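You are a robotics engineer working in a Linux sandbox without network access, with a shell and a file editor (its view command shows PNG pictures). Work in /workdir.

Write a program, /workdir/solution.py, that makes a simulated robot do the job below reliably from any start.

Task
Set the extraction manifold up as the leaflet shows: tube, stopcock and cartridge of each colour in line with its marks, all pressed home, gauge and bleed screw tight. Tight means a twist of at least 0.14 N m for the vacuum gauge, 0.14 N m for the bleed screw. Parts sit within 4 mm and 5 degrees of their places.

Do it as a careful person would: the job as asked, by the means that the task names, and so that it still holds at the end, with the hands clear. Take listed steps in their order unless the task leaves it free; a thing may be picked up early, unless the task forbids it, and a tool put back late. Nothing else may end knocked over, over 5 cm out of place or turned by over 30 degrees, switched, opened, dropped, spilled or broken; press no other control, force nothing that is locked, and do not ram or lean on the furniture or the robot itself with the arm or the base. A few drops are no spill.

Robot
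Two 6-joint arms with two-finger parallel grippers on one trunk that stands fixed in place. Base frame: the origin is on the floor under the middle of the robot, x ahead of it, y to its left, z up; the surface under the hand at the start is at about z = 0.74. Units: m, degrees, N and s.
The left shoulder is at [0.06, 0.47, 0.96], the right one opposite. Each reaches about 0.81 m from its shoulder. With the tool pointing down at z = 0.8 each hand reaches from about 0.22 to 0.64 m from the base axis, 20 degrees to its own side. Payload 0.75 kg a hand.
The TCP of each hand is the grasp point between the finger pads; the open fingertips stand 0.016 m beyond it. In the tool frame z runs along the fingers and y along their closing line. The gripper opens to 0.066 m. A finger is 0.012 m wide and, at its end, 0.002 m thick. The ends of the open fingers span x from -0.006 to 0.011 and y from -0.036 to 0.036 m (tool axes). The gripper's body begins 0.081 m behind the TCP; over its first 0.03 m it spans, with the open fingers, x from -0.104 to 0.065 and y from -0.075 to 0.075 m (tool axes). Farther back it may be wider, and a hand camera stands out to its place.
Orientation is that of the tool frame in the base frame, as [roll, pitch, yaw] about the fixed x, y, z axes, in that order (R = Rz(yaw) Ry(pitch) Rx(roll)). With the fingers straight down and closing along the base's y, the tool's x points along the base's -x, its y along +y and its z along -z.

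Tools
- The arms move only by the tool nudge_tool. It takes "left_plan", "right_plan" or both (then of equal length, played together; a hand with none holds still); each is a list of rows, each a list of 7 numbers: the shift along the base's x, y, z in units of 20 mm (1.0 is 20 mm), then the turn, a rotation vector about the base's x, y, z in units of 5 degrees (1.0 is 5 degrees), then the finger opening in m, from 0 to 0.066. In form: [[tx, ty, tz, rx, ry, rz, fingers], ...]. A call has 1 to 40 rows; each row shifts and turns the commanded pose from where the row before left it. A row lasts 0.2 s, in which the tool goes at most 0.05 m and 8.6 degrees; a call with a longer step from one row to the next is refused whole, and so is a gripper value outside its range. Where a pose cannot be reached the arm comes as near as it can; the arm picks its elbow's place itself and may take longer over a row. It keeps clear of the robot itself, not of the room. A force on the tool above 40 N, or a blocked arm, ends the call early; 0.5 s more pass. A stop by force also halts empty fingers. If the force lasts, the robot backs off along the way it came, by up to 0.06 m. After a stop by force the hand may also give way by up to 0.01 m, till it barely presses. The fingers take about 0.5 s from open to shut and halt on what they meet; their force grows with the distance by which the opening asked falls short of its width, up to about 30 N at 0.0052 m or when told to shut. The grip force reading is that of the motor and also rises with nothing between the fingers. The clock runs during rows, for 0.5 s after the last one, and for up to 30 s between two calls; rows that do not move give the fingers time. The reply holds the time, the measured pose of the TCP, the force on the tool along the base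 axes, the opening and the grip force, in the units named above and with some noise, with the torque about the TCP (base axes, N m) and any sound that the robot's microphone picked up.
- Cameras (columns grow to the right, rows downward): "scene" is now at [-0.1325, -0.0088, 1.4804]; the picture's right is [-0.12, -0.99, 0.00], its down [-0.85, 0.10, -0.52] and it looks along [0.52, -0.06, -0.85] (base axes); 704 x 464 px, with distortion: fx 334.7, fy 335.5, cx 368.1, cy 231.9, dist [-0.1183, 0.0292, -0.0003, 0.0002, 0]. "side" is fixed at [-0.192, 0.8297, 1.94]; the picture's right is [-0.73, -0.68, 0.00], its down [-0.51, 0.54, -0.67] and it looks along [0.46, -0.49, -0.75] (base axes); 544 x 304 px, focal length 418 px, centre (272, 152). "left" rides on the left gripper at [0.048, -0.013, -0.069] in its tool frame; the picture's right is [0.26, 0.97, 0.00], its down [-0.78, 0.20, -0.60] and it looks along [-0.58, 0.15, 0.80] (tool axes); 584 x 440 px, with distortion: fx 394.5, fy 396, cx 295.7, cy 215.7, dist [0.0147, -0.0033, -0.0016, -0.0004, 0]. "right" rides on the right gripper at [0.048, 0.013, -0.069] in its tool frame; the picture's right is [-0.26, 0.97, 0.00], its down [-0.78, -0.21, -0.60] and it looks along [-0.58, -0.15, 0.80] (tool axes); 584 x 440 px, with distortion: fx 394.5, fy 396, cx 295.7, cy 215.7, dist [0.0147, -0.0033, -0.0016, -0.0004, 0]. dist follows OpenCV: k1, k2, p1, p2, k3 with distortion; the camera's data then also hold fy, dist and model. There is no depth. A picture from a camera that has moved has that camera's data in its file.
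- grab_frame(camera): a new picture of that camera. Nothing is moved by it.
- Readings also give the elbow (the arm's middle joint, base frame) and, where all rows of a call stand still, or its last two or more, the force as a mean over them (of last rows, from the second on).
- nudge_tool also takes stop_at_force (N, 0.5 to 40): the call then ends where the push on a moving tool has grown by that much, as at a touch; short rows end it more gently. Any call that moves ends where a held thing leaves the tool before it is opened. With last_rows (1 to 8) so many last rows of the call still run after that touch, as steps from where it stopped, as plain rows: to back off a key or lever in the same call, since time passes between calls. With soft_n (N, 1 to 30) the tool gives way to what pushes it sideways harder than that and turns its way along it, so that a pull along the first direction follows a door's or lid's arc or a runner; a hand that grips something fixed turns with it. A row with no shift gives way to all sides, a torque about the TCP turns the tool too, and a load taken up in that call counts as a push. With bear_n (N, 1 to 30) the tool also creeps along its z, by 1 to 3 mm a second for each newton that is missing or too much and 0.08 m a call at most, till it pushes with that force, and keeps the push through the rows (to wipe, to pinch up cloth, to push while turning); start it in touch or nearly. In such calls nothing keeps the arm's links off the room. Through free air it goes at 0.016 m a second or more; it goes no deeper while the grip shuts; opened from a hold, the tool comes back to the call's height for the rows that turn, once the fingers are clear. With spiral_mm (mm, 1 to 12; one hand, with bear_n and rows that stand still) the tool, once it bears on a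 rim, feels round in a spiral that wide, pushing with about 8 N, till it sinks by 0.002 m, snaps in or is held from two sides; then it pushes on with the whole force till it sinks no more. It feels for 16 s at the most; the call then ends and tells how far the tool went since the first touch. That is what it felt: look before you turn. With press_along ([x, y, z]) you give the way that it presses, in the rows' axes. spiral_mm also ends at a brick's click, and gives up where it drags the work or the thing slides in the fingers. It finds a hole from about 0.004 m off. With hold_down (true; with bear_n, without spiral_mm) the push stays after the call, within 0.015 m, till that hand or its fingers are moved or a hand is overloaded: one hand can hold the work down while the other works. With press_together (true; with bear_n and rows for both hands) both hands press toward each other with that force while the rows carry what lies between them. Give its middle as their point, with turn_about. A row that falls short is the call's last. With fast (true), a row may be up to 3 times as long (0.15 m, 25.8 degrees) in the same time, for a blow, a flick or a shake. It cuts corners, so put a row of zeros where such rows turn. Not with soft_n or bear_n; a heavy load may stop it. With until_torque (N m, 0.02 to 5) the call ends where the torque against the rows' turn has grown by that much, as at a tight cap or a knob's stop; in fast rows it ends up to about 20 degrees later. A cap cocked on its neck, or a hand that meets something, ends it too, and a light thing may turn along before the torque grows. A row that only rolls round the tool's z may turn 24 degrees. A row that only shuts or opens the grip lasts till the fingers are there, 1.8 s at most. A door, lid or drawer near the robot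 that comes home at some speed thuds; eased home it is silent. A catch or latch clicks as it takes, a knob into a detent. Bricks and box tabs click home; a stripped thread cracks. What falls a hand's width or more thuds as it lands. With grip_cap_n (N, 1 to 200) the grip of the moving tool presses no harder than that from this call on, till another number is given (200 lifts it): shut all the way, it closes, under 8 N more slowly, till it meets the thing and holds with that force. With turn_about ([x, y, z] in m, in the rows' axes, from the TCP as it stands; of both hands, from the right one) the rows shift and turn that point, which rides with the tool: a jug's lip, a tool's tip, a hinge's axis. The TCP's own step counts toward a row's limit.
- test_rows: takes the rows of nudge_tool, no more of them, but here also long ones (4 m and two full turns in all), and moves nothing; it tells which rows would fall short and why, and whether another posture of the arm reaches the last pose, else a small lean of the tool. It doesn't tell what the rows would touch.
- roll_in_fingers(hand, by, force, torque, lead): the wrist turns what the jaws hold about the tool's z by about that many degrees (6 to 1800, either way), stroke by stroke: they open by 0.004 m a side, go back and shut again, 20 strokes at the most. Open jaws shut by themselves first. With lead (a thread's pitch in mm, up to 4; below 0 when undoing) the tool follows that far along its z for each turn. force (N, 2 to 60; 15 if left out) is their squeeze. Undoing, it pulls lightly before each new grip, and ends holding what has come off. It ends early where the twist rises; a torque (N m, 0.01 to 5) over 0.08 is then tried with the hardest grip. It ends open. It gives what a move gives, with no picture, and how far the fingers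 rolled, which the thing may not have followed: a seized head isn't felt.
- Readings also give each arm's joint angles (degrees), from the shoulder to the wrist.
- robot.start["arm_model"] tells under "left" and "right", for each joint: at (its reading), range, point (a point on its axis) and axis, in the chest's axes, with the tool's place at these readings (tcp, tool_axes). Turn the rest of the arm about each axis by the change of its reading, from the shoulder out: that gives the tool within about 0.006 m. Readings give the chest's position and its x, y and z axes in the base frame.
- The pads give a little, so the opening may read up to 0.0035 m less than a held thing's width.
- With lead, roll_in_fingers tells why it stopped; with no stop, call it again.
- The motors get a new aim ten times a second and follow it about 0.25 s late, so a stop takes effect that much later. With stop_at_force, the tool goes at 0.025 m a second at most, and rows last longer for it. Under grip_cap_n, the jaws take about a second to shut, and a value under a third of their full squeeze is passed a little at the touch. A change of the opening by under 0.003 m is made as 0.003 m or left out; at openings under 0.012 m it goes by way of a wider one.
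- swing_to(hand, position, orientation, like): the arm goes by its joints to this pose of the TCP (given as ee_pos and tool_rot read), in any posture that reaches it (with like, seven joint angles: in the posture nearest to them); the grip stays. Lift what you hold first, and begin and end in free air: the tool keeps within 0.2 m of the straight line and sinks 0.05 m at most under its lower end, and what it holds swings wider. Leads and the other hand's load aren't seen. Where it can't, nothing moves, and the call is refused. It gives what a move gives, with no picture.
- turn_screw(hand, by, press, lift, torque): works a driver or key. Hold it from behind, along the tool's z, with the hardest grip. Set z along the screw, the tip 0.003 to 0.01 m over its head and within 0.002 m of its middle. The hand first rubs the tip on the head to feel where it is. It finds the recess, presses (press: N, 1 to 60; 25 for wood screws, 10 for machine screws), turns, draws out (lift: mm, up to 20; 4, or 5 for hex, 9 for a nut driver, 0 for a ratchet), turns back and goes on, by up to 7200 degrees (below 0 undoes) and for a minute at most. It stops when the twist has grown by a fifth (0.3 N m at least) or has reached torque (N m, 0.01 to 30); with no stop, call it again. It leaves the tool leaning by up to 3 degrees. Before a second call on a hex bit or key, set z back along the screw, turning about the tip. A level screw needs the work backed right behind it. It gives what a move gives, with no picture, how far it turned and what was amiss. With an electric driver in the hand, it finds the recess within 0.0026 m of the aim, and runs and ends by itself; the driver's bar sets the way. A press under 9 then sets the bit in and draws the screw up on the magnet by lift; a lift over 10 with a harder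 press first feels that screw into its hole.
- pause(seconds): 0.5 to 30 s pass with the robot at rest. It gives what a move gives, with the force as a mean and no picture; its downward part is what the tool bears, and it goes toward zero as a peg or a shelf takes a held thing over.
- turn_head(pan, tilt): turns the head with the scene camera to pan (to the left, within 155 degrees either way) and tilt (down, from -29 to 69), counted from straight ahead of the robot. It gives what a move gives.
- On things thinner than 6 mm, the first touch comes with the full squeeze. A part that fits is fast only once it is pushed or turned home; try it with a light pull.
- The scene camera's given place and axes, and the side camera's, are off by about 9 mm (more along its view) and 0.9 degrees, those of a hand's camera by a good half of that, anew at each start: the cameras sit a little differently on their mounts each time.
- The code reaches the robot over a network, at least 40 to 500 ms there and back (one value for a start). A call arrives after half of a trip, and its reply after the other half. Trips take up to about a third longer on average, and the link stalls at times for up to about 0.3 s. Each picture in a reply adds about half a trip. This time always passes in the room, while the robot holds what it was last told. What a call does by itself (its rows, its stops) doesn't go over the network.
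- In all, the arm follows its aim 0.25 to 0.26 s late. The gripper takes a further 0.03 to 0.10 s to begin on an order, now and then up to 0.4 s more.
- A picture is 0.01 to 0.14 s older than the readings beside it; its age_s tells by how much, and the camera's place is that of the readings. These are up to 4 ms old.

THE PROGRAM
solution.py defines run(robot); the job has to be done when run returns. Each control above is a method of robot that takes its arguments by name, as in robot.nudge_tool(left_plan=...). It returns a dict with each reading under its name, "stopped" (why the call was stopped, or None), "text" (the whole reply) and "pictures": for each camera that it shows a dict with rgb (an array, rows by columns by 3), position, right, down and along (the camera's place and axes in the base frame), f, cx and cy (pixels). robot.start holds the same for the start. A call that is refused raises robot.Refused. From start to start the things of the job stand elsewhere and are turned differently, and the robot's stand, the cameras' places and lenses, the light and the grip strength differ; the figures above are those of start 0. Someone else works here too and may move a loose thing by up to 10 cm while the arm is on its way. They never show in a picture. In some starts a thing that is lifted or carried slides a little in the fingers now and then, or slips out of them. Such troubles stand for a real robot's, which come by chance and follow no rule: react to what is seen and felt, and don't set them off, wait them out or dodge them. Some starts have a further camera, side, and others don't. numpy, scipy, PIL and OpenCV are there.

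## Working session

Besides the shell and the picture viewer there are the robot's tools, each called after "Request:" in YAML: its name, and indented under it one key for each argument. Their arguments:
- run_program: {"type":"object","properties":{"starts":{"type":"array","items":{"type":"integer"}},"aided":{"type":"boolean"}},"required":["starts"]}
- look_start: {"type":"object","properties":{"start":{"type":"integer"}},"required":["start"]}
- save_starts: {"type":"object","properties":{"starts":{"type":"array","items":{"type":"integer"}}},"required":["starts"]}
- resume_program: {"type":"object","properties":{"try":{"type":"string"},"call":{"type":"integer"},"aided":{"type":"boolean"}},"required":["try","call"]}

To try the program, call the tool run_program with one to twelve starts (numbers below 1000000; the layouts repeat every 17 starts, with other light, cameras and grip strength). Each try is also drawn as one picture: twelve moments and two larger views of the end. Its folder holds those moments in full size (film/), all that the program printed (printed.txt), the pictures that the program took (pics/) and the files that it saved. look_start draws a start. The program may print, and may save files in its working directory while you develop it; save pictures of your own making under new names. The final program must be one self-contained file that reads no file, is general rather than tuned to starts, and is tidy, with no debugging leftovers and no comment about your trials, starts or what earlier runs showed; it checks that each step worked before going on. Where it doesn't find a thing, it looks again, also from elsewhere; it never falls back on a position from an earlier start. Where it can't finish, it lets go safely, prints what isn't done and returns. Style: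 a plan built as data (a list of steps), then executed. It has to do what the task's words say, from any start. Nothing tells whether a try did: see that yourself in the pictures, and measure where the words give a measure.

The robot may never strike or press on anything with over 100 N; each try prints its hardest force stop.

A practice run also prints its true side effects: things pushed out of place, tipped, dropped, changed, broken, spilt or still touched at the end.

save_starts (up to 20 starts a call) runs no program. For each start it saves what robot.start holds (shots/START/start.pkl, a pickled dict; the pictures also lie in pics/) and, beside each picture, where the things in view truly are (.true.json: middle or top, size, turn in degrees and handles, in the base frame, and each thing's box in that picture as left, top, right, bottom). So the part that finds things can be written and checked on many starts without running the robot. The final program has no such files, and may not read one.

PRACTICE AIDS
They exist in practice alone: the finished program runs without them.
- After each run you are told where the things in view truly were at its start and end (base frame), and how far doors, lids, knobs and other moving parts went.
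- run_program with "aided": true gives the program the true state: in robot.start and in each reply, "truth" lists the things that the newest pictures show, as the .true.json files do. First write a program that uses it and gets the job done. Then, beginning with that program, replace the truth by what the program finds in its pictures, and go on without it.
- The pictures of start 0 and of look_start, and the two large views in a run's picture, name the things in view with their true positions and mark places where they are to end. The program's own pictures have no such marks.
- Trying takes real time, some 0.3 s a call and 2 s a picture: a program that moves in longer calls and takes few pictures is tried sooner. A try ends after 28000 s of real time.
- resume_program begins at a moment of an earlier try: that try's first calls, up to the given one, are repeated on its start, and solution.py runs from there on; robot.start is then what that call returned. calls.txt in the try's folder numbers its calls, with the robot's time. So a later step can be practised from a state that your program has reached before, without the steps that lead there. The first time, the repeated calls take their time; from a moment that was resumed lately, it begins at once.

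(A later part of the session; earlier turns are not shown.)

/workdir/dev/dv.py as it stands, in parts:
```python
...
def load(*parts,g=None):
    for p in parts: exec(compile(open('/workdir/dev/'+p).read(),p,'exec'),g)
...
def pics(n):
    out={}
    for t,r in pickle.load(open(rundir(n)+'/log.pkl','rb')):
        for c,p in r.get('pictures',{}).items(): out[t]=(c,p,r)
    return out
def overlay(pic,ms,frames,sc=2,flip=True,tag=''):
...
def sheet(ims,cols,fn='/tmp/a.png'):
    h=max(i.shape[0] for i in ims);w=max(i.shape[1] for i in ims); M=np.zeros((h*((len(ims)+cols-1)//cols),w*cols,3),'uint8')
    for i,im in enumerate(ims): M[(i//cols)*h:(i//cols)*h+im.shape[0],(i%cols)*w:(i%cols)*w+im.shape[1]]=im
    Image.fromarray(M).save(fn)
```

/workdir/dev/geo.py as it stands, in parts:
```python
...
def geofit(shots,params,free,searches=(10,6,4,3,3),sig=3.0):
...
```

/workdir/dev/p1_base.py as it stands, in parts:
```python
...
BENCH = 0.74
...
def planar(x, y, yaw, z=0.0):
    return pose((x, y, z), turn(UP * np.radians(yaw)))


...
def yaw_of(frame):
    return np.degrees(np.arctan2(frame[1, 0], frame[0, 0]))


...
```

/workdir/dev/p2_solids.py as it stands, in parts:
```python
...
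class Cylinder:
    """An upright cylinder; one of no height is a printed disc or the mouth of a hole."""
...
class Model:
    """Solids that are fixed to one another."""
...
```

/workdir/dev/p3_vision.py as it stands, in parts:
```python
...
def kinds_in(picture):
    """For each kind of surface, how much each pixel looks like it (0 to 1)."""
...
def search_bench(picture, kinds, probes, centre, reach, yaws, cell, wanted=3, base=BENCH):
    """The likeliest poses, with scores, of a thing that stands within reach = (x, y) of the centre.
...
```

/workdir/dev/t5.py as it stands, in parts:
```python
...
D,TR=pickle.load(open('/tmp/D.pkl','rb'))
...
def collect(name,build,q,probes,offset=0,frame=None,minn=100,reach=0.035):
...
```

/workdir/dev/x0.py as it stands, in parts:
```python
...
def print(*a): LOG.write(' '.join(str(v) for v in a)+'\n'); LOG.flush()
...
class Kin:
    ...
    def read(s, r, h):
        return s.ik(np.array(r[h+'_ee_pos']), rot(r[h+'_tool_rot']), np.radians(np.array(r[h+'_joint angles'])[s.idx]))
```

View /tmp/a.png

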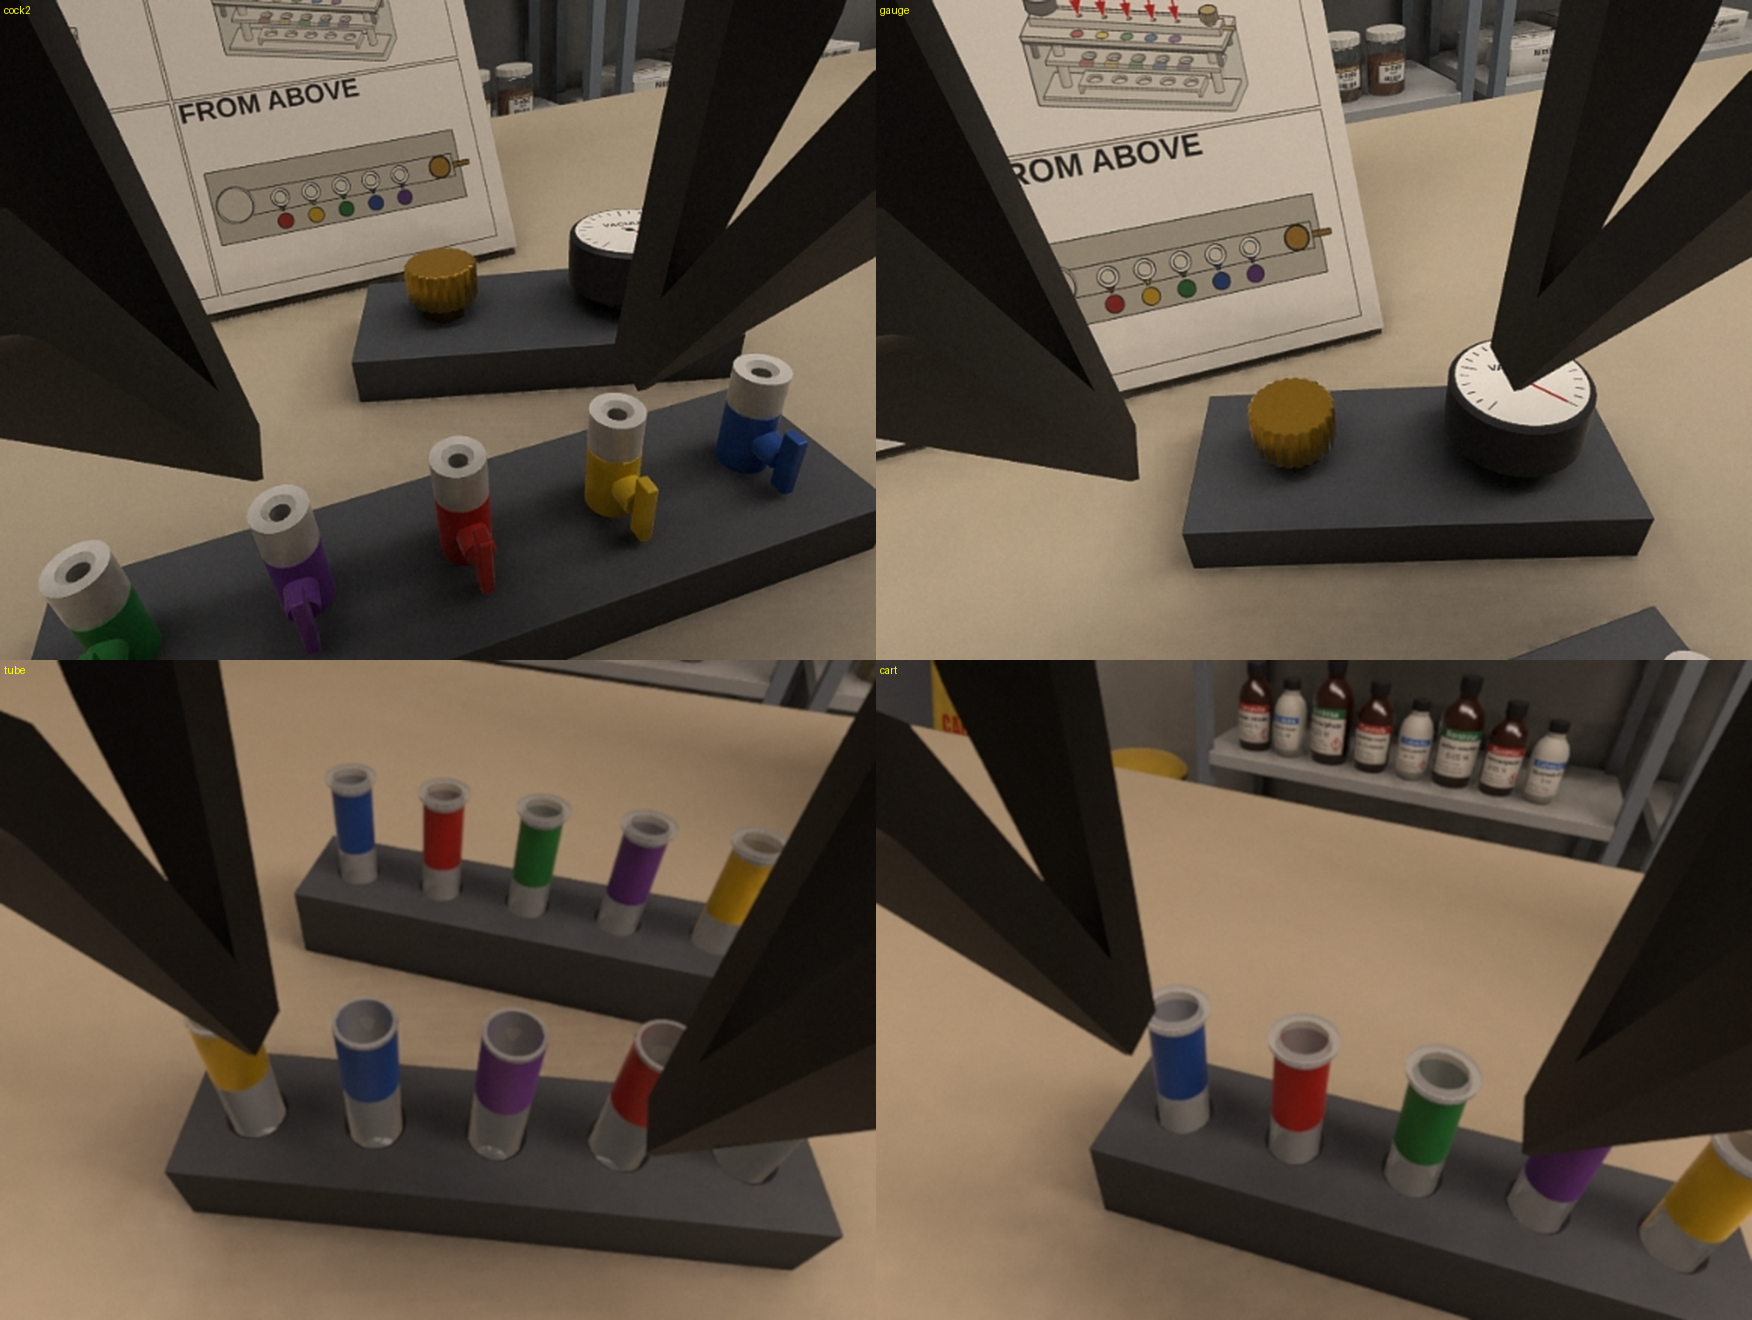

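```bash
cd /workdir/dev; cat > t6.py <<'E'
from dv import *
load('p1_base.py','p2_solids.py','p3_vision.py','geo.py',g=globals())
sys.argv.append('x')
exec(open('t5.py').read().split("if __name__")[0].split("D,TR=pickle")[1].join(["D,TR=pickle",""]))
for s in range(17):
    for f in glob.glob(f'/workdir/shots/{s}/pics/*.true.json'):
        for t in json.load(open(f))['things']: TR[s].setdefault(t['name'],t)
ORD={'collection tube':['yellow','blue','purple','red','green'],'cartridge':['blue','red','green','purple','yellow'],'stopcock':['green','purple','red','yellow','blue']}
def rackframe(s,kind):
    ps=[(i,TR[s][c+' '+kind]['centre'][:2]) for i,c in enumerate(ORD[kind]) if c+' '+kind in TR[s]]
    if len(ps)<2: return None
    A=np.array([[1,i-2] for i,_ in ps]); c,d=np.linalg.lstsq(A,np.array([p for _,p in ps]),rcond=None)[0]
    return planar(*c,np.degrees(np.arctan2(d[1],d[0])),BENCH),np.linalg.norm(d),len(ps)
def blockframe(s):
    if 'vacuum gauge' not in TR[s] or 'bleed screw' not in TR[s]: return None
    a,b=[np.array(TR[s][n]['centre'][:2]) for n in('bleed screw','vacuum gauge')]; d=b-a
    return planar(*(a+b)/2,np.degrees(np.arctan2(d[1],d[0])),BENCH),np.linalg.norm(d),2
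if __name__=='__main__' and len(sys.argv)==2:
  for s in range(17):
    o=[]
    for r in [rackframe(s,k) for k in ORD]+[blockframe(s)]:
        o.append('(%.3f %.3f %4.0f p%.1f n%d)'%(*r[0][:2,3],yaw_of(r[0]),r[1]*1e3,r[2]) if r else '-')
    o+=['%s(%.3f %.3f %4.0f)'%(n[-4:],*TR[s][n]['centre'][:2],TR[s][n]['yaw']) for n in('manifold tank','tube carrier','manifold lid') if n in TR[s]]
    print(s,*o)
  print(TR[0].keys())
E
python t6.py
```

```text
0 (0.565 0.205  -76 p37.0 n5) (0.668 0.220  -86 p36.9 n4) (0.560 -0.278  -90 p37.0 n4) - tank(0.427 -0.066 -105) rier(0.434 0.249  -80)  lid(0.406 -0.397  -91)
1 (0.568 0.208 -119 p36.9 n5) (0.685 0.214  -82 p36.9 n4) (0.560 -0.404  -77 p36.9 n4) - tank(0.610 -0.090  119) rier(0.443 0.080  -90)  lid(0.438 -0.398  -84)
2 (0.403 0.286  -63 p36.9 n5) (0.517 0.291  -87 p37.1 n4) (0.410 -0.357  -97 p37.0 n4) - tank(0.387 -0.079 -160) rier(0.265 0.291  -86)  lid(0.296 -0.337  -88)
3 (0.411 0.248  -92 p37.0 n5) (0.539 0.287 -102 p37.1 n4) (0.473 -0.220  -88 p37.0 n4) - tank(0.423 0.066  169) rier(0.314 0.318  -91)  lid(0.345 -0.202   80)
4 (0.431 0.179  -85 p37.2 n5) (0.523 0.154 -105 p37.0 n4) (0.434 -0.413  -95 p36.9 n4) - tank(0.464 -0.133  -93) rier(0.326 0.245  -97)  lid(0.302 -0.445  -96)
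5 (0.480 0.289  -82 p37.1 n5) (0.659 0.322  -89 p37.0 n4) (0.516 -0.275  -96 p37.0 n4) - tank(0.524 -0.037    7) rier(0.383 0.399   87)  lid(0.374 -0.279  -89)
6 (0.406 0.262 -100 p37.0 n5) (0.535 0.223  -68 p37.0 n4) (0.391 -0.343  -87 p37.1 n4) - tank(0.491 -0.054 -105) rier(0.298 0.302  -95)  lid(0.283 -0.060   95)
7 (0.504 0.235  -88 p37.0 n5) (0.625 0.260  -65 p37.1 n4) (0.499 -0.349 -102 p37.2 n4) - tank(0.515 -0.019  -50) rier(0.380 0.275   88)  lid(0.403 -0.314  -91)
8 (0.526 0.295  -79 p37.0 n5) (0.640 0.255  -80 p36.9 n4) (0.491 -0.336  -89 p37.0 n4) - tank(0.579 -0.027  -70) rier(0.392 0.092   76)  lid(0.398 -0.257  -93)
9 (0.337 0.287  -96 p37.0 n5) (0.425 0.257 -100 p36.8 n4) (0.353 -0.287  -88 p37.0 n4) - tank(0.428 -0.029 -113) rier(0.254 0.256  -90)  lid(0.245 -0.306  -93)
10 (0.377 0.191  -91 p37.0 n5) (0.544 0.211  -75 p37.0 n4) (0.394 -0.314  -87 p37.0 n4) - tank(0.459 -0.129  168) rier(0.275 0.111   76)  lid(0.288 -0.394  -83)
11 (0.312 0.189 -105 p37.1 n5) (0.560 0.190  -86 p37.1 n4) (0.411 -0.302 -104 p36.9 n4) - tank(0.390 -0.026    5) rier(0.440 0.419 -149)  lid(0.283 -0.254  -95)
12 (0.456 0.309  -90 p37.0 n5) (0.518 0.293  -90 p37.0 n4) (0.456 -0.232  -89 p37.0 n4) - tank(0.507 0.029 -110) rier(0.332 0.316  -90)  lid(0.328 -0.173 -104)
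13 (0.472 0.300  -91 p37.0 n5) (0.564 0.285  -89 p37.0 n4) (0.445 -0.310  -90 p37.0 n4) - tank(0.481 0.019   -1) rier(0.379 0.368 -100)  lid(0.353 -0.316  -97)
14 (0.448 0.243  -66 p37.1 n5) (0.562 0.237  -98 p37.1 n4) (0.433 -0.383  -89 p37.0 n4) - tank(0.472 -0.050 -177) rier(0.307 0.176  -90)  lid(0.333 -0.305   95)
15 (0.413 0.229  -95 p36.9 n5) (0.574 0.218  -57 p37.1 n4) (0.486 -0.346  -93 p37.1 n4) - tank(0.589 -0.060   84) rier(0.326 0.310  -92)  lid(0.354 -0.283  -93)
16 (0.418 0.253  -87 p37.1 n5) (0.521 0.242  -94 p36.8 n4) (0.460 -0.288 -120 p37.1 n4) - tank(0.526 0.000  -43) rier(0.334 0.295  -87)  lid(0.318 -0.368  -93)
dict_keys(['manifold tank', 'tube carrier', 'manifold lid', 'red collection tube', 'yellow collection tube', 'green collection tube', 'blue collection tube', 'purple collection tube', 'red stopcock', 'red cartridge', 'yellow stopcock', 'yellow cartridge', 'green stopcock', 'green cartridge', 'blue stopcock', 'blue cartridge'])
```

```bash
cd /workdir/dev; cat > t7.py <<'E'
import sys; sys.argv.append('y')
exec(open('t6.py').read())
def trk(q):
    S=[box(q['L'],q['W'],(0,q['H']),'dark')]
    for i,c in enumerate(ORD['collection tube']):
        x=(i-2)*37; S+=[Cylinder(x,0,q['d'],q['H'],q['b0'],'clear',0.5),Cylinder(x,0,q['db'],q['b0'],q['b1'],c),Cylinder(x,0,q['d'],q['b1'],79,'clear',0.2)]
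    return Model(S)
qt=dict(L=185.,W=40.,H=32.,d=16.,db=16.2,b0=55.,b1=77.)
def crk(q):
    S=[box(q['L'],q['W'],(0,q['H']),'dark')]
    for i,c in enumerate(ORD['cartridge']):
        x=(i-2)*37; S+=[Cylinder(x,0,q['d'],q['H'],q['b0'],'clear',0.5),Cylinder(x,0,q['db'],q['b0'],q['b1'],c),Cylinder(x,0,q['d'],q['b1'],76.5,'clear',0.2),Cylinder(x,0,20,76.5,78,'clear',0.2)]
    return Model(S)
qk=dict(L=185.,W=40.,H=32.,d=15.,db=15.2,b0=45.,b1=73.)
def srk(q):
    S=[box(q['L'],q['W'],(0,q['H']),'dark')]
    for i,c in enumerate(ORD['stopcock']):
        x=(i-2)*37; S+=[Cylinder(x,q['y'],q['db'],q['b0'],q['b1'],c),Cylinder(x,q['y'],q['d'],q['b1'],44,'white'),Cylinder(x,q['y'],q['hd'],44,44,'dark',0.5),
          box((x-q['ht']/2,x+q['ht']/2),(q['y']-q['hy'],q['y']-q['hy0']),(q['h0'],q['h1']),c,0.5),box((x-3,x+3),(q['y']-q['hy0'],q['y']),(22,28),c,0)]
    return Model(S)
qs=dict(L=185.,W=44.,H=16.,d=11.,db=12.,b0=18.,b1=33.,y=4.5,hd=4.4,ht=2.4,hy=15.,hy0=10.,h0=18.,h1=32.)
def blk(q):
    S=[box(q['L'],q['W'],(0,q['H']),'dark'),Cylinder(-33,0,26,q['b0'],39,'brass'),Cylinder(33,0,40,q['g0'],45,'black'),Cylinder(33,0,q['f'],45,45,'white')]
    return Model(S)
qb=dict(L=110.,W=44.,H=16.,b0=25.,g0=25.,f=36.)
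res=[]
for kind,b,q,z in(('collection tube',trk,qt,68),('cartridge',crk,qk,62),('stopcock',srk,qs,26)):
    sh=collect(kind,b,q,[((i-2)*37,0,z,c,1) for i,c in enumerate(ORD[kind])],frame=lambda s:rackframe(s,kind)[0],minn=150)
    geofit(sh,q,list(q),sig=5.);  sh=[s for s in sh if s['fit'].support>0.4]; geofit(sh,q,list(q),searches=(6,4,3,3),sig=5.); res+=sorted(sh,key=lambda s:-s['fit'].count)[:3]
D=[d for d in D if d[3]==0]
sh=collect('b',blk,qb,[(33,0,45,'white',1),(-33,0,39,'yellow',1),(0,0,16,'dark',1)],frame=lambda s:planar(.654,-.3345,-107,BENCH),minn=80)
geofit(sh,qb,list(qb),sig=5.); res+=sh[:3]
sheet([overlay(s['views'][0][0],s['fit'].matches,[s['fit'].frame],1,tag=s['tag']+' %.2f'%s['fit'].support) for s in res],3)
E
time python t7.py
```

```text
L=189.65(0.44) W=43.75(0.18) H=29.26(0.32) d=16.02(0.25) db=15.76(0.20) b0=53.73(0.44) b1=77.57(0.54)
support [0.95, 0.96, 0.95, 0.94, 0.95, 0.95, 0.94, 0.93, 0.55, 0.51, 0.94]
L=189.86(0.44) W=43.76(0.18) H=29.40(0.33) d=16.05(0.24) db=15.77(0.20) b0=54.00(0.45) b1=77.90(0.56)
support [0.95, 0.95, 0.96, 0.93, 0.94, 0.96, 0.96, 0.93, 0.59, 0.51, 0.96]
L=189.46(0.49) W=43.73(0.22) H=33.22(0.27) d=15.39(0.28) db=15.28(0.16) b0=47.89(0.37) b1=73.80(0.44)
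support [0.94, 0.93, 0.94, 0.92, 0.92, 0.96, 0.94, 0.86, 0.92, 0.96, 0.95, 0.9, 0.95, 0.44, 0.49, 0.94, 0.95]
L=189.77(0.48) W=43.71(0.21) H=33.38(0.24) d=15.41(0.28) db=15.30(0.16) b0=48.14(0.33) b1=74.19(0.40)
support [0.94, 0.93, 0.93, 0.91, 0.92, 0.95, 0.96, 0.86, 0.92, 0.96, 0.95, 0.9, 0.94, 0.45, 0.49, 0.95, 0.95]
L=189.87(0.37) W=47.66(0.22) H=15.67(0.23) d=11.98(0.12) db=11.84(0.17) b0=17.05(0.74) b1=33.75(0.19) y=0.05(0.26) hd=4.17(0.55) ht=2.82(0.47) hy=14.61(0.38) hy0=10.70(0.73) h0=18.34(1.12) h1=33.47(0.73)
support [0.95, 0.95, 0.92, 0.96, 0.93, 0.94, 0.93, 0.93, 0.91, 0.9, 0.78, 0.95, 0.91, 0.41, 0.92, 0.87, 0.94]
L=190.11(0.37) W=47.81(0.22) H=15.57(0.23) d=12.02(0.12) db=11.84(0.17) b0=16.32(0.40) b1=33.79(0.19) y=-0.12(0.26) hd=4.09(0.54) ht=2.81(0.46) hy=14.62(0.37) hy0=10.70(0.71) h0=18.34(1.07) h1=33.55(0.67)
support [0.96, 0.95, 0.92, 0.96, 0.94, 0.93, 0.93, 0.93, 0.91, 0.91, 0.79, 0.96, 0.93, 0.41, 0.94, 0.9, 0.95]
L=109.90(2.01) W=42.91(0.77) H=16.34(0.37) b0=24.47(1.61) g0=23.91(1.16) f=35.17(1.20)
support [0.68, 0.32, 0.62, 0.59, 0.33]
real	0m23.139s
user	0m22.802s
sys	0m0.524s
```

View /tmp/a.png

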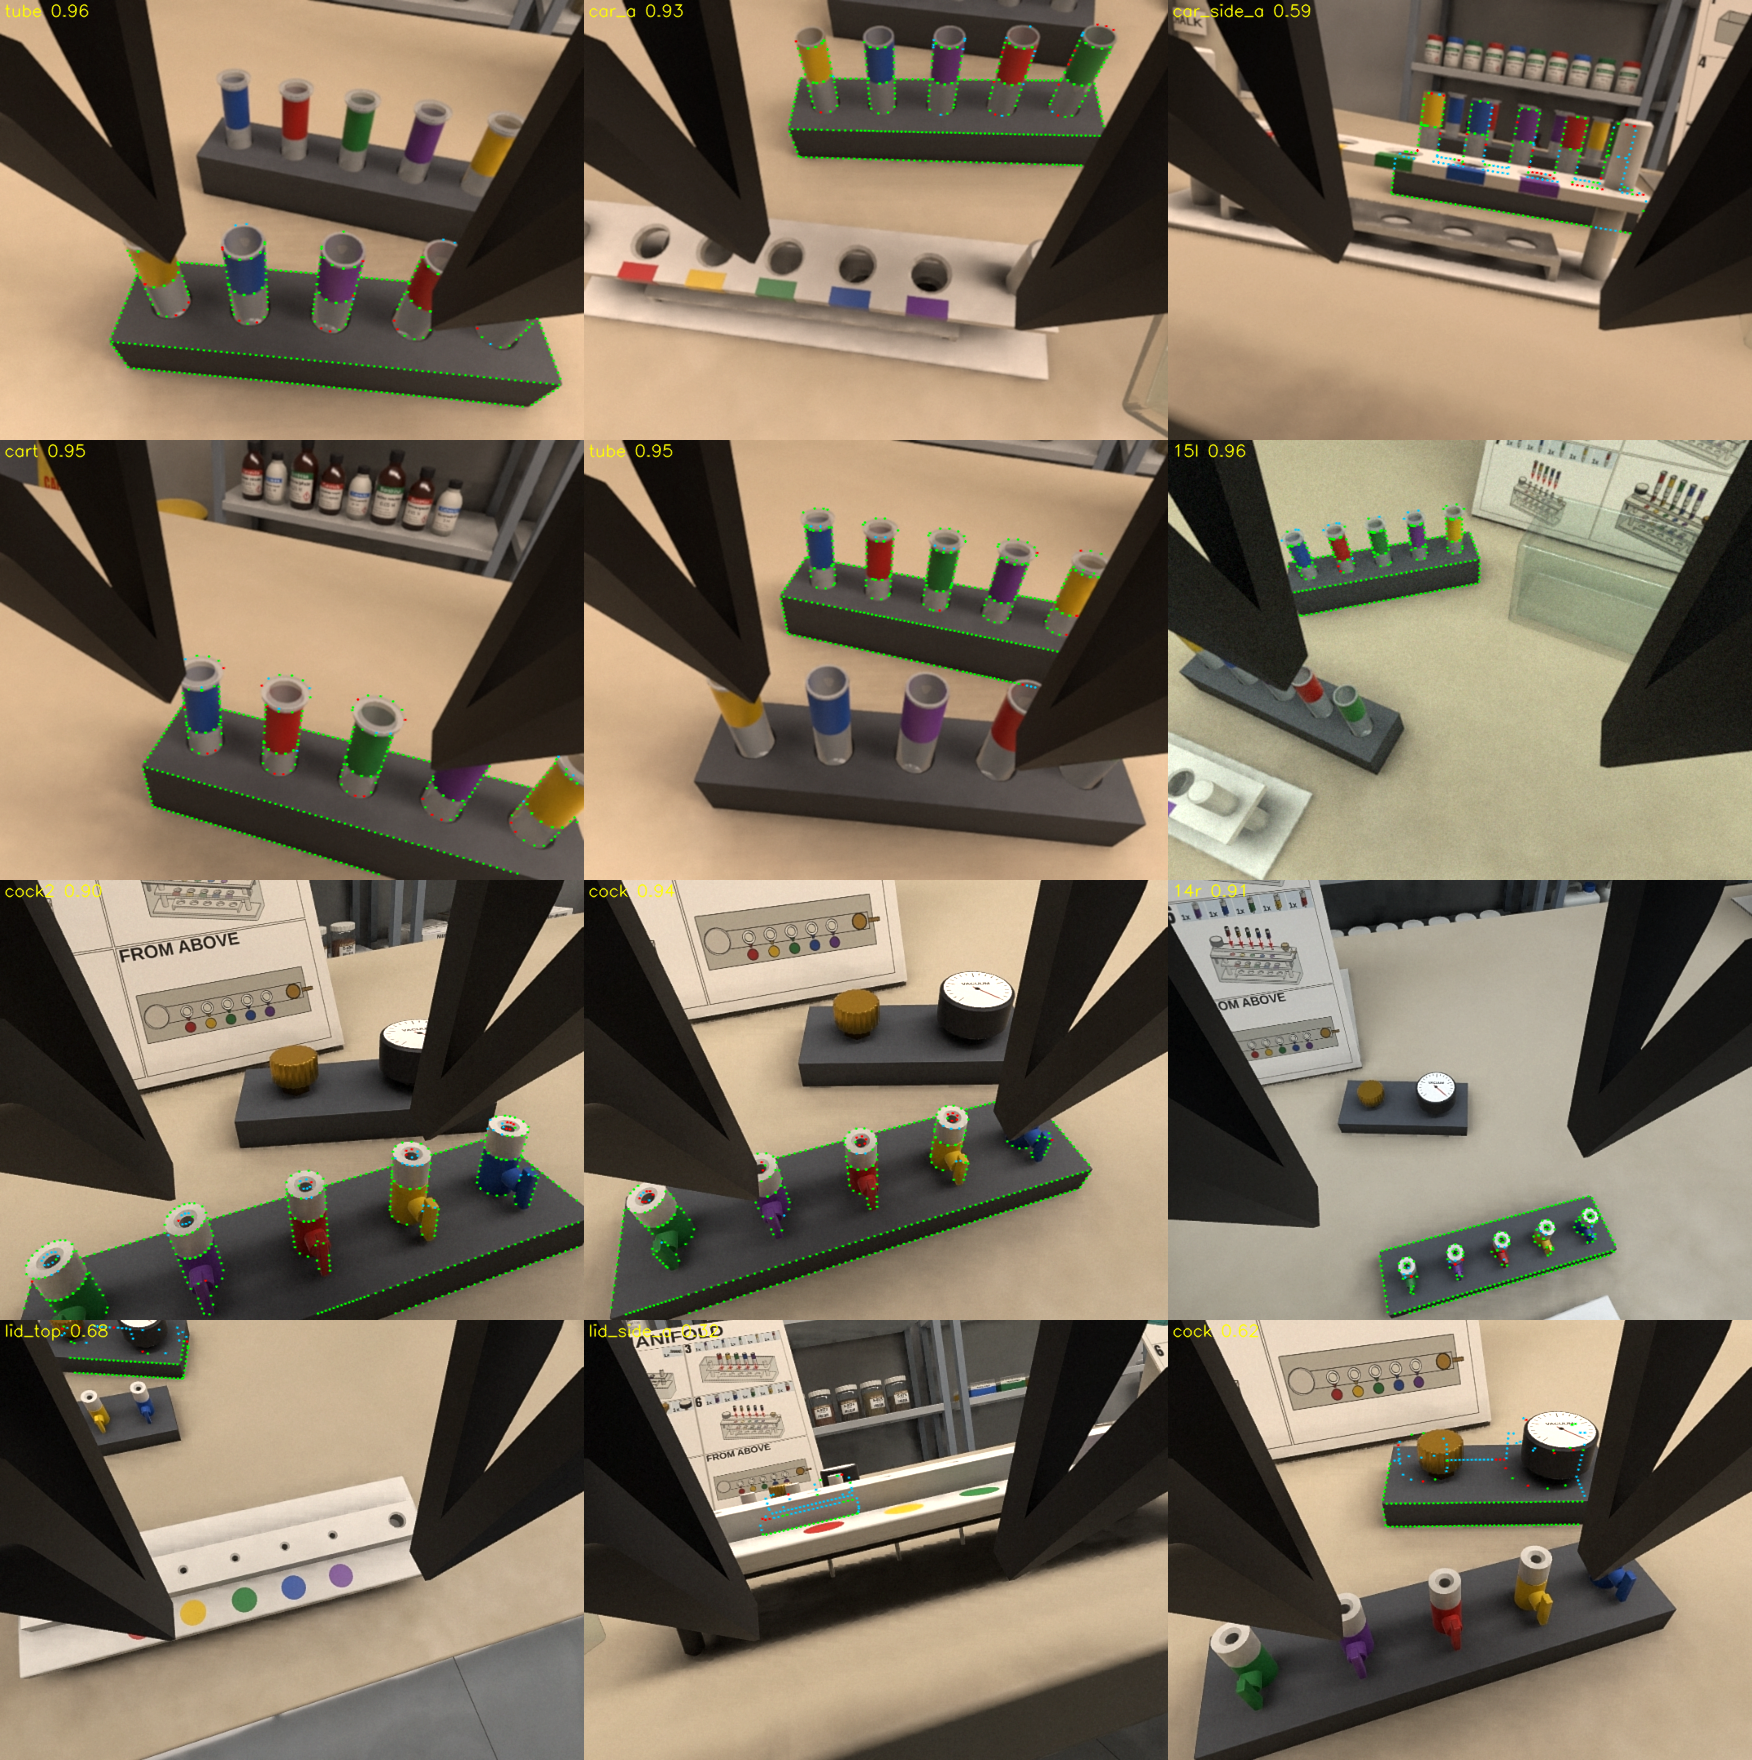

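```bash
cd /workdir/dev; cat > t8.py <<'E'
import sys; sys.argv.append('y')
exec(open('t6.py').read())
def blk(q):
    S=[box(q['L'],q['W'],(0,q['H']),'dark'),Cylinder(q['xb'],0,26,q['b0'],39,'brass'),Cylinder(q['xb']+66,0,40,q['g0'],45,'black'),Cylinder(q['xb']+66,0,q['f'],45,45,'white')]
    return Model(S)
qb=dict(L=130.,W=56.,H=16.,b0=25.,g0=25.,f=36.,xb=-33.)
res=[]
sh=[]
m=blk(qb)
for tag,pic,others,s in D:
    if not(tag in('cock','cock2','gauge') or tag.endswith('r') and tag[0].isdigit()): continue
    r=rackframe(s,'stopcock')[0]
    c=search_bench(pic,kinds_in(pic),[(33,0,45,'white',2),(-33,0,39,'yellow',2)]+[(x,y,16,'dark',0.3) for x in(-58,0,58) for y in(-22,22)],r[:2,3]+(0.1,0),(0.12,0.15),np.arange(-150,-30,4),0.003,1)[0]
    if c[0]<0.7: continue
    f=Fit([(pic,m,others)],c[1],(8,8,8,4,4,4),searches=(16,10,6,4)); print(tag,c[0],c[1][:2,3],yaw_of(c[1]),f.support)
    sh.append(dict(views=[(pic,blk,others)],frame=f.frame,slack=(8,8,8,4,4,4),tag=tag))
geofit(sh,qb,list(qb),sig=5.);geofit(sh,qb,list(qb),sig=5.); res+=sorted(sh,key=lambda s:-s['fit'].count)[:3]
ql,qc=pickle.load(open('/tmp/q.pkl','rb'))
sh=collect('manifold lid',lid,ql,[((i-2)*34,-26,38,c,1) for i,c in enumerate(COLOURS)],-0.006)
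sh=[s for s in sh]
for _ in range(2): geofit(sh,ql,[k for k in ql if k not in('gl','gw')]); sh=[s for s in sh if s['fit'].support>0.5]
res+=sorted(sh,key=lambda s:-s['fit'].count)[:3]
qc['p']=34.
sh=collect('tube carrier',car,qc,[((i-2)*34,-17,51,c,1) for i,c in enumerate(COLOURS)])
for _ in range(2): geofit(sh,qc,[k for k in qc if k not in('ll','lw','z2')]); sh=[s for s in sh if s['fit'].support>0.5]
res+=[s for s in sh if 'car' in s['tag']][:3]
sheet([overlay(s['views'][0][0],s['fit'].matches,[s['fit'].frame],1,tag=s['tag']+' %.2f'%s['fit'].support) for s in res],3)
E
time python t8.py
```

```text
0r 1.0000001 [ 0.651 -0.314] -106.0 0.9
1r 0.948276 [ 0.666 -0.38 ] -66.0 0.8876404494382022
2r 0.948276 [ 0.492 -0.285] -70.0 0.9035087719298246
3r 1.0000001 [ 0.567 -0.169] -122.0 0.8761061946902655
4r 0.948276 [ 0.486 -0.428] -94.0 0.8679245283018868
5r 1.0000001 [ 0.643 -0.251] -122.0 0.8876404494382022
6r 0.946819 [ 0.482 -0.346] -122.0 0.82
7r 1.0000001 [ 0.617 -0.286] -110.0 0.8977272727272728
8r 0.948276 [ 0.576 -0.258] -74.0 0.8829787234042553
9r 0.99947685 [ 0.459 -0.272] -74.0 0.8705035971223022
10r 0.99462825 [ 0.533 -0.335] -62.0 0.907563025210084
11r 0.9259023 [ 0.556 -0.161] -98.0 0.9159663865546218
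12r 1.0000001 [ 0.562 -0.307] -114.00000000000001 0.901098901098901
14r 1.0000001 [ 0.596 -0.338] -106.0 0.8990825688073395
15r 1.0000001 [ 0.586 -0.307] -106.0 0.90990990990991
16r 1.0000001 [ 0.629 -0.249] -90.0 0.8165137614678899
cock 1.0000001 [ 0.63  -0.335] -102.0 0.4508670520231214
cock2 1.0000001 [ 0.633 -0.329] -90.0 0.27586206896551724
gauge 1.0000001 [ 0.633 -0.335] -102.0 0.29535864978902954
L=130.04(0.54) W=55.72(0.37) H=17.41(0.29) b0=28.38(1.31) g0=26.75(1.03) f=36.23(0.72) xb=-33.04(0.34)
support [0.94, 0.92, 0.94, 0.93, 0.94, 0.93, 0.86, 0.93, 0.92, 0.92, 0.92, 0.91, 0.92, 0.95, 0.95, 0.93, 0.85, 0.36, 0.29]
L=130.39(0.52) W=55.81(0.37) H=17.55(0.25) b0=29.38(1.33) g0=26.96(1.11) f=36.06(0.71) xb=-33.03(0.32)
support [0.93, 0.92, 0.94, 0.92, 0.93, 0.93, 0.87, 0.91, 0.92, 0.88, 0.9, 0.91, 0.91, 0.94, 0.96, 0.94, 0.87, 0.88, 0.3]
zg=30.12(0.39) zp=38.12(0.20) zl=27.85(0.51) bl=265.10(0.61) bw=25.94(0.22) p=34.15(0.10) my=-26.11(0.14) md=16.75(0.15) pd=4.40(0.59) hx=116.13(0.40) hd=10.75(0.56) lx=129.45(0.84) ly=27.82(1.85) ld=7.86(0.80)
support [0.86, 0.77, 0.47, 0.91, 0.98, 0.98, 0.65, 0.94, 0.59, 0.78, 0.81, 0.64, 0.69]
zg=30.54(0.35) zp=38.24(0.19) zl=28.31(0.46) bl=265.09(0.63) bw=25.94(0.22) p=34.15(0.10) my=-26.12(0.14) md=16.74(0.15) pd=4.40(0.60) hx=116.15(0.40) hd=10.72(0.55) lx=129.62(0.85) ly=27.84(1.87) ld=7.79(0.70)
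support [0.94, 0.93, 0.9, 0.98, 0.98, 0.65, 0.93, 0.65, 0.77, 0.8, 0.64, 0.69]
zb=4.27(0.42) tl=245.49(0.85) tw=42.84(0.28) z0=46.38(0.39) z1=51.63(0.40) px=108.53(0.33) pd=13.80(0.33) p=34.32(0.15) hd=17.27(0.56) ml=18.07(0.24) my=-10.17(0.17)
support [0.81, 0.77, 0.83, 0.74, 0.76, 0.93, 0.77, 0.5, 0.83, 0.7, 0.66, 0.44, 0.63]
zb=4.64(0.66) tl=246.57(1.02) tw=42.72(0.28) z0=46.45(0.46) z1=52.03(0.48) px=108.72(0.38) pd=13.94(0.39) p=34.27(0.17) hd=16.91(0.53) ml=18.03(0.27) my=-10.22(0.18)
support [0.85, 0.74, 0.91, 0.79, 0.77, 0.91, 0.78, 0.82, 0.64, 0.64, 0.63]
real	0m18.691s
user	0m18.452s
sys	0m0.432s
```

View /tmp/a.png

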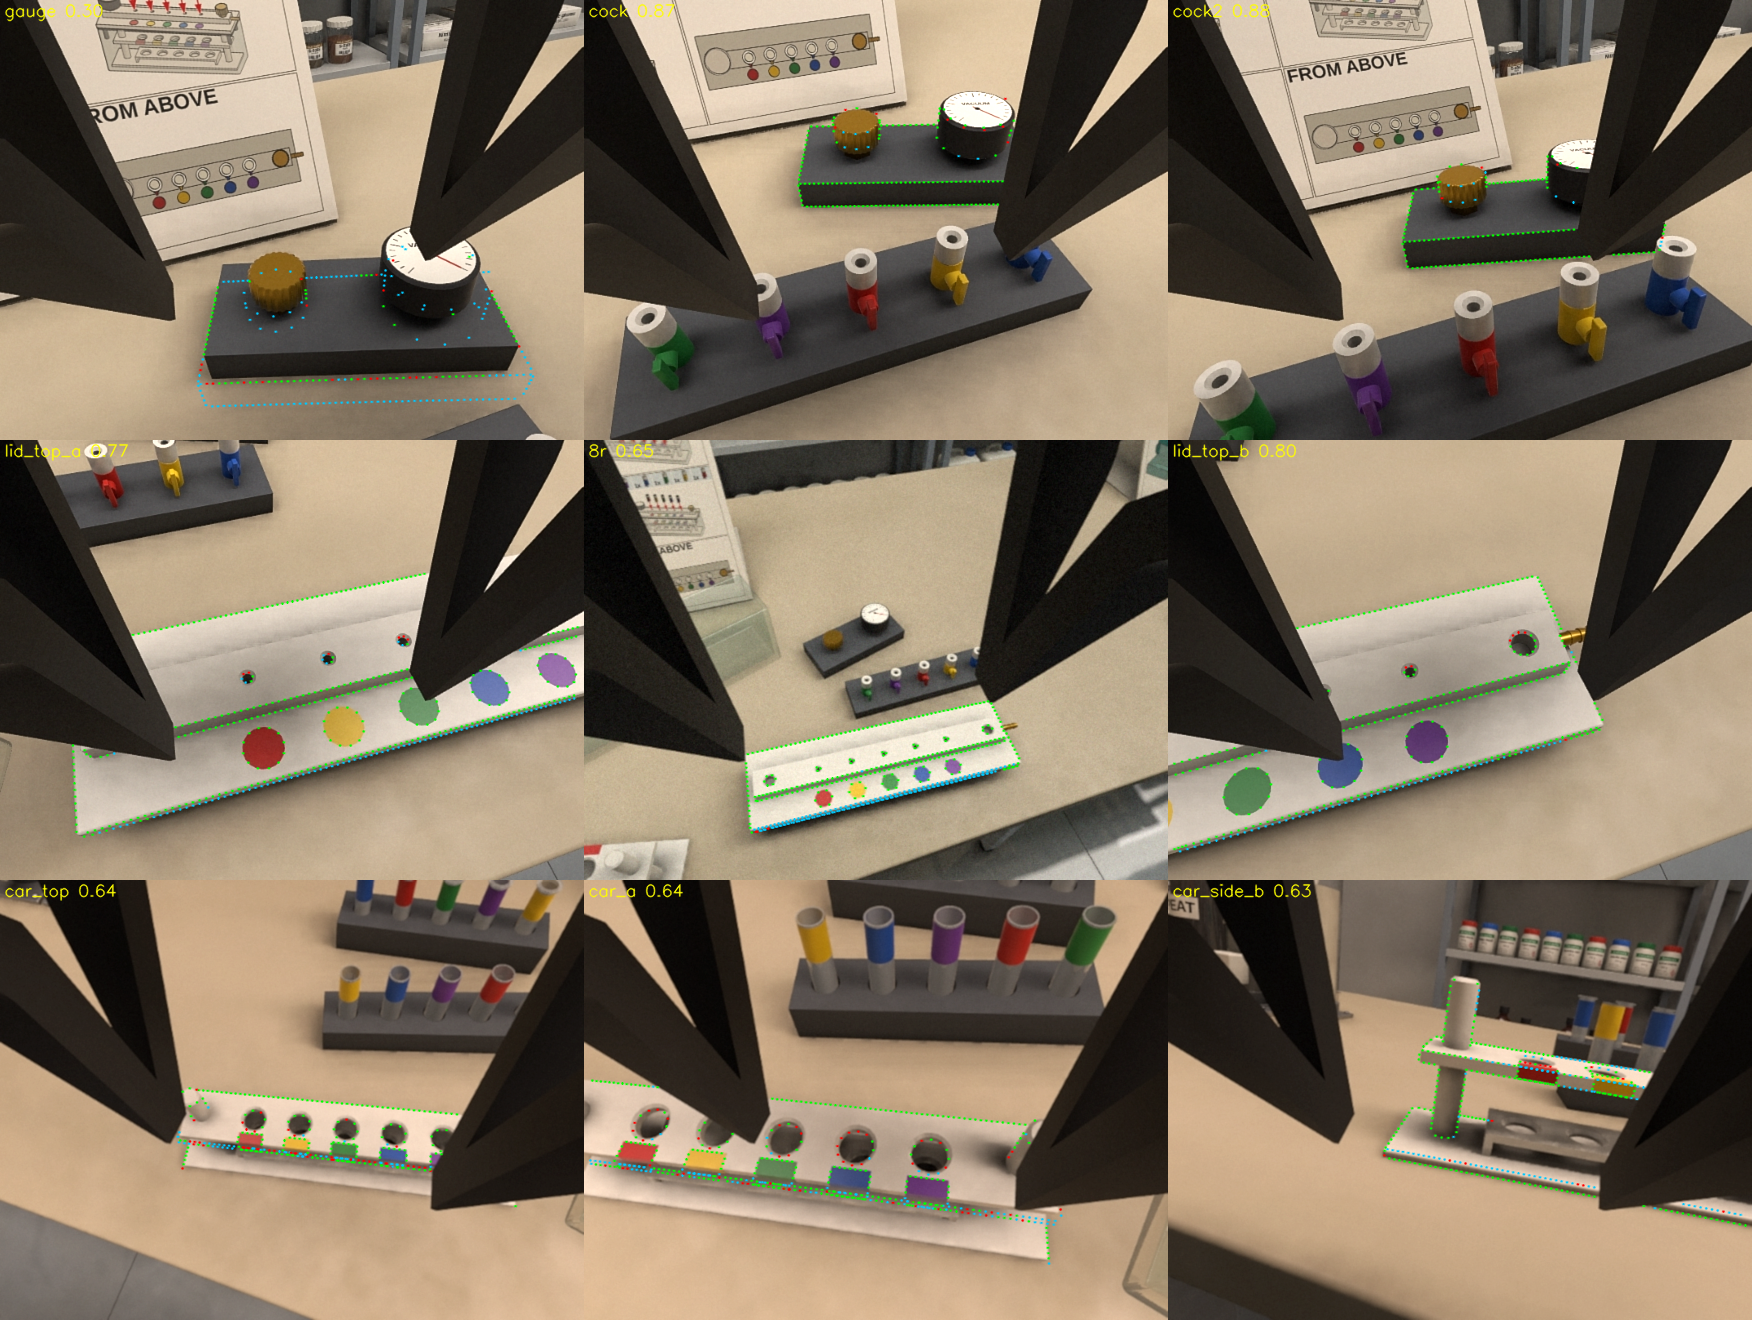

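```bash
cd /workdir/dev
python - <<'E'
from dv import *
P=pics('005'); ims=[]
def crop(t,x0,y0,x1,y1,sc,g=1.0):
    a=P[t][1]['rgb'][::-1,::-1][y0:y1,x0:x1]; a=(255*(a/255.)**g).astype('uint8'); return cv2.resize(a,None,fx=sc,fy=sc,interpolation=cv2.INTER_CUBIC)
sheet([crop('lid_side_b',200,130,440,290,3.5,0.55),crop('lid_side_a',40,200,280,360,3.5,0.55),crop('tank2',220,230,460,440,3.5,1.3),crop('car_side_b',160,90,400,310,3.5)],2)
E
```

```text
(no output)
```

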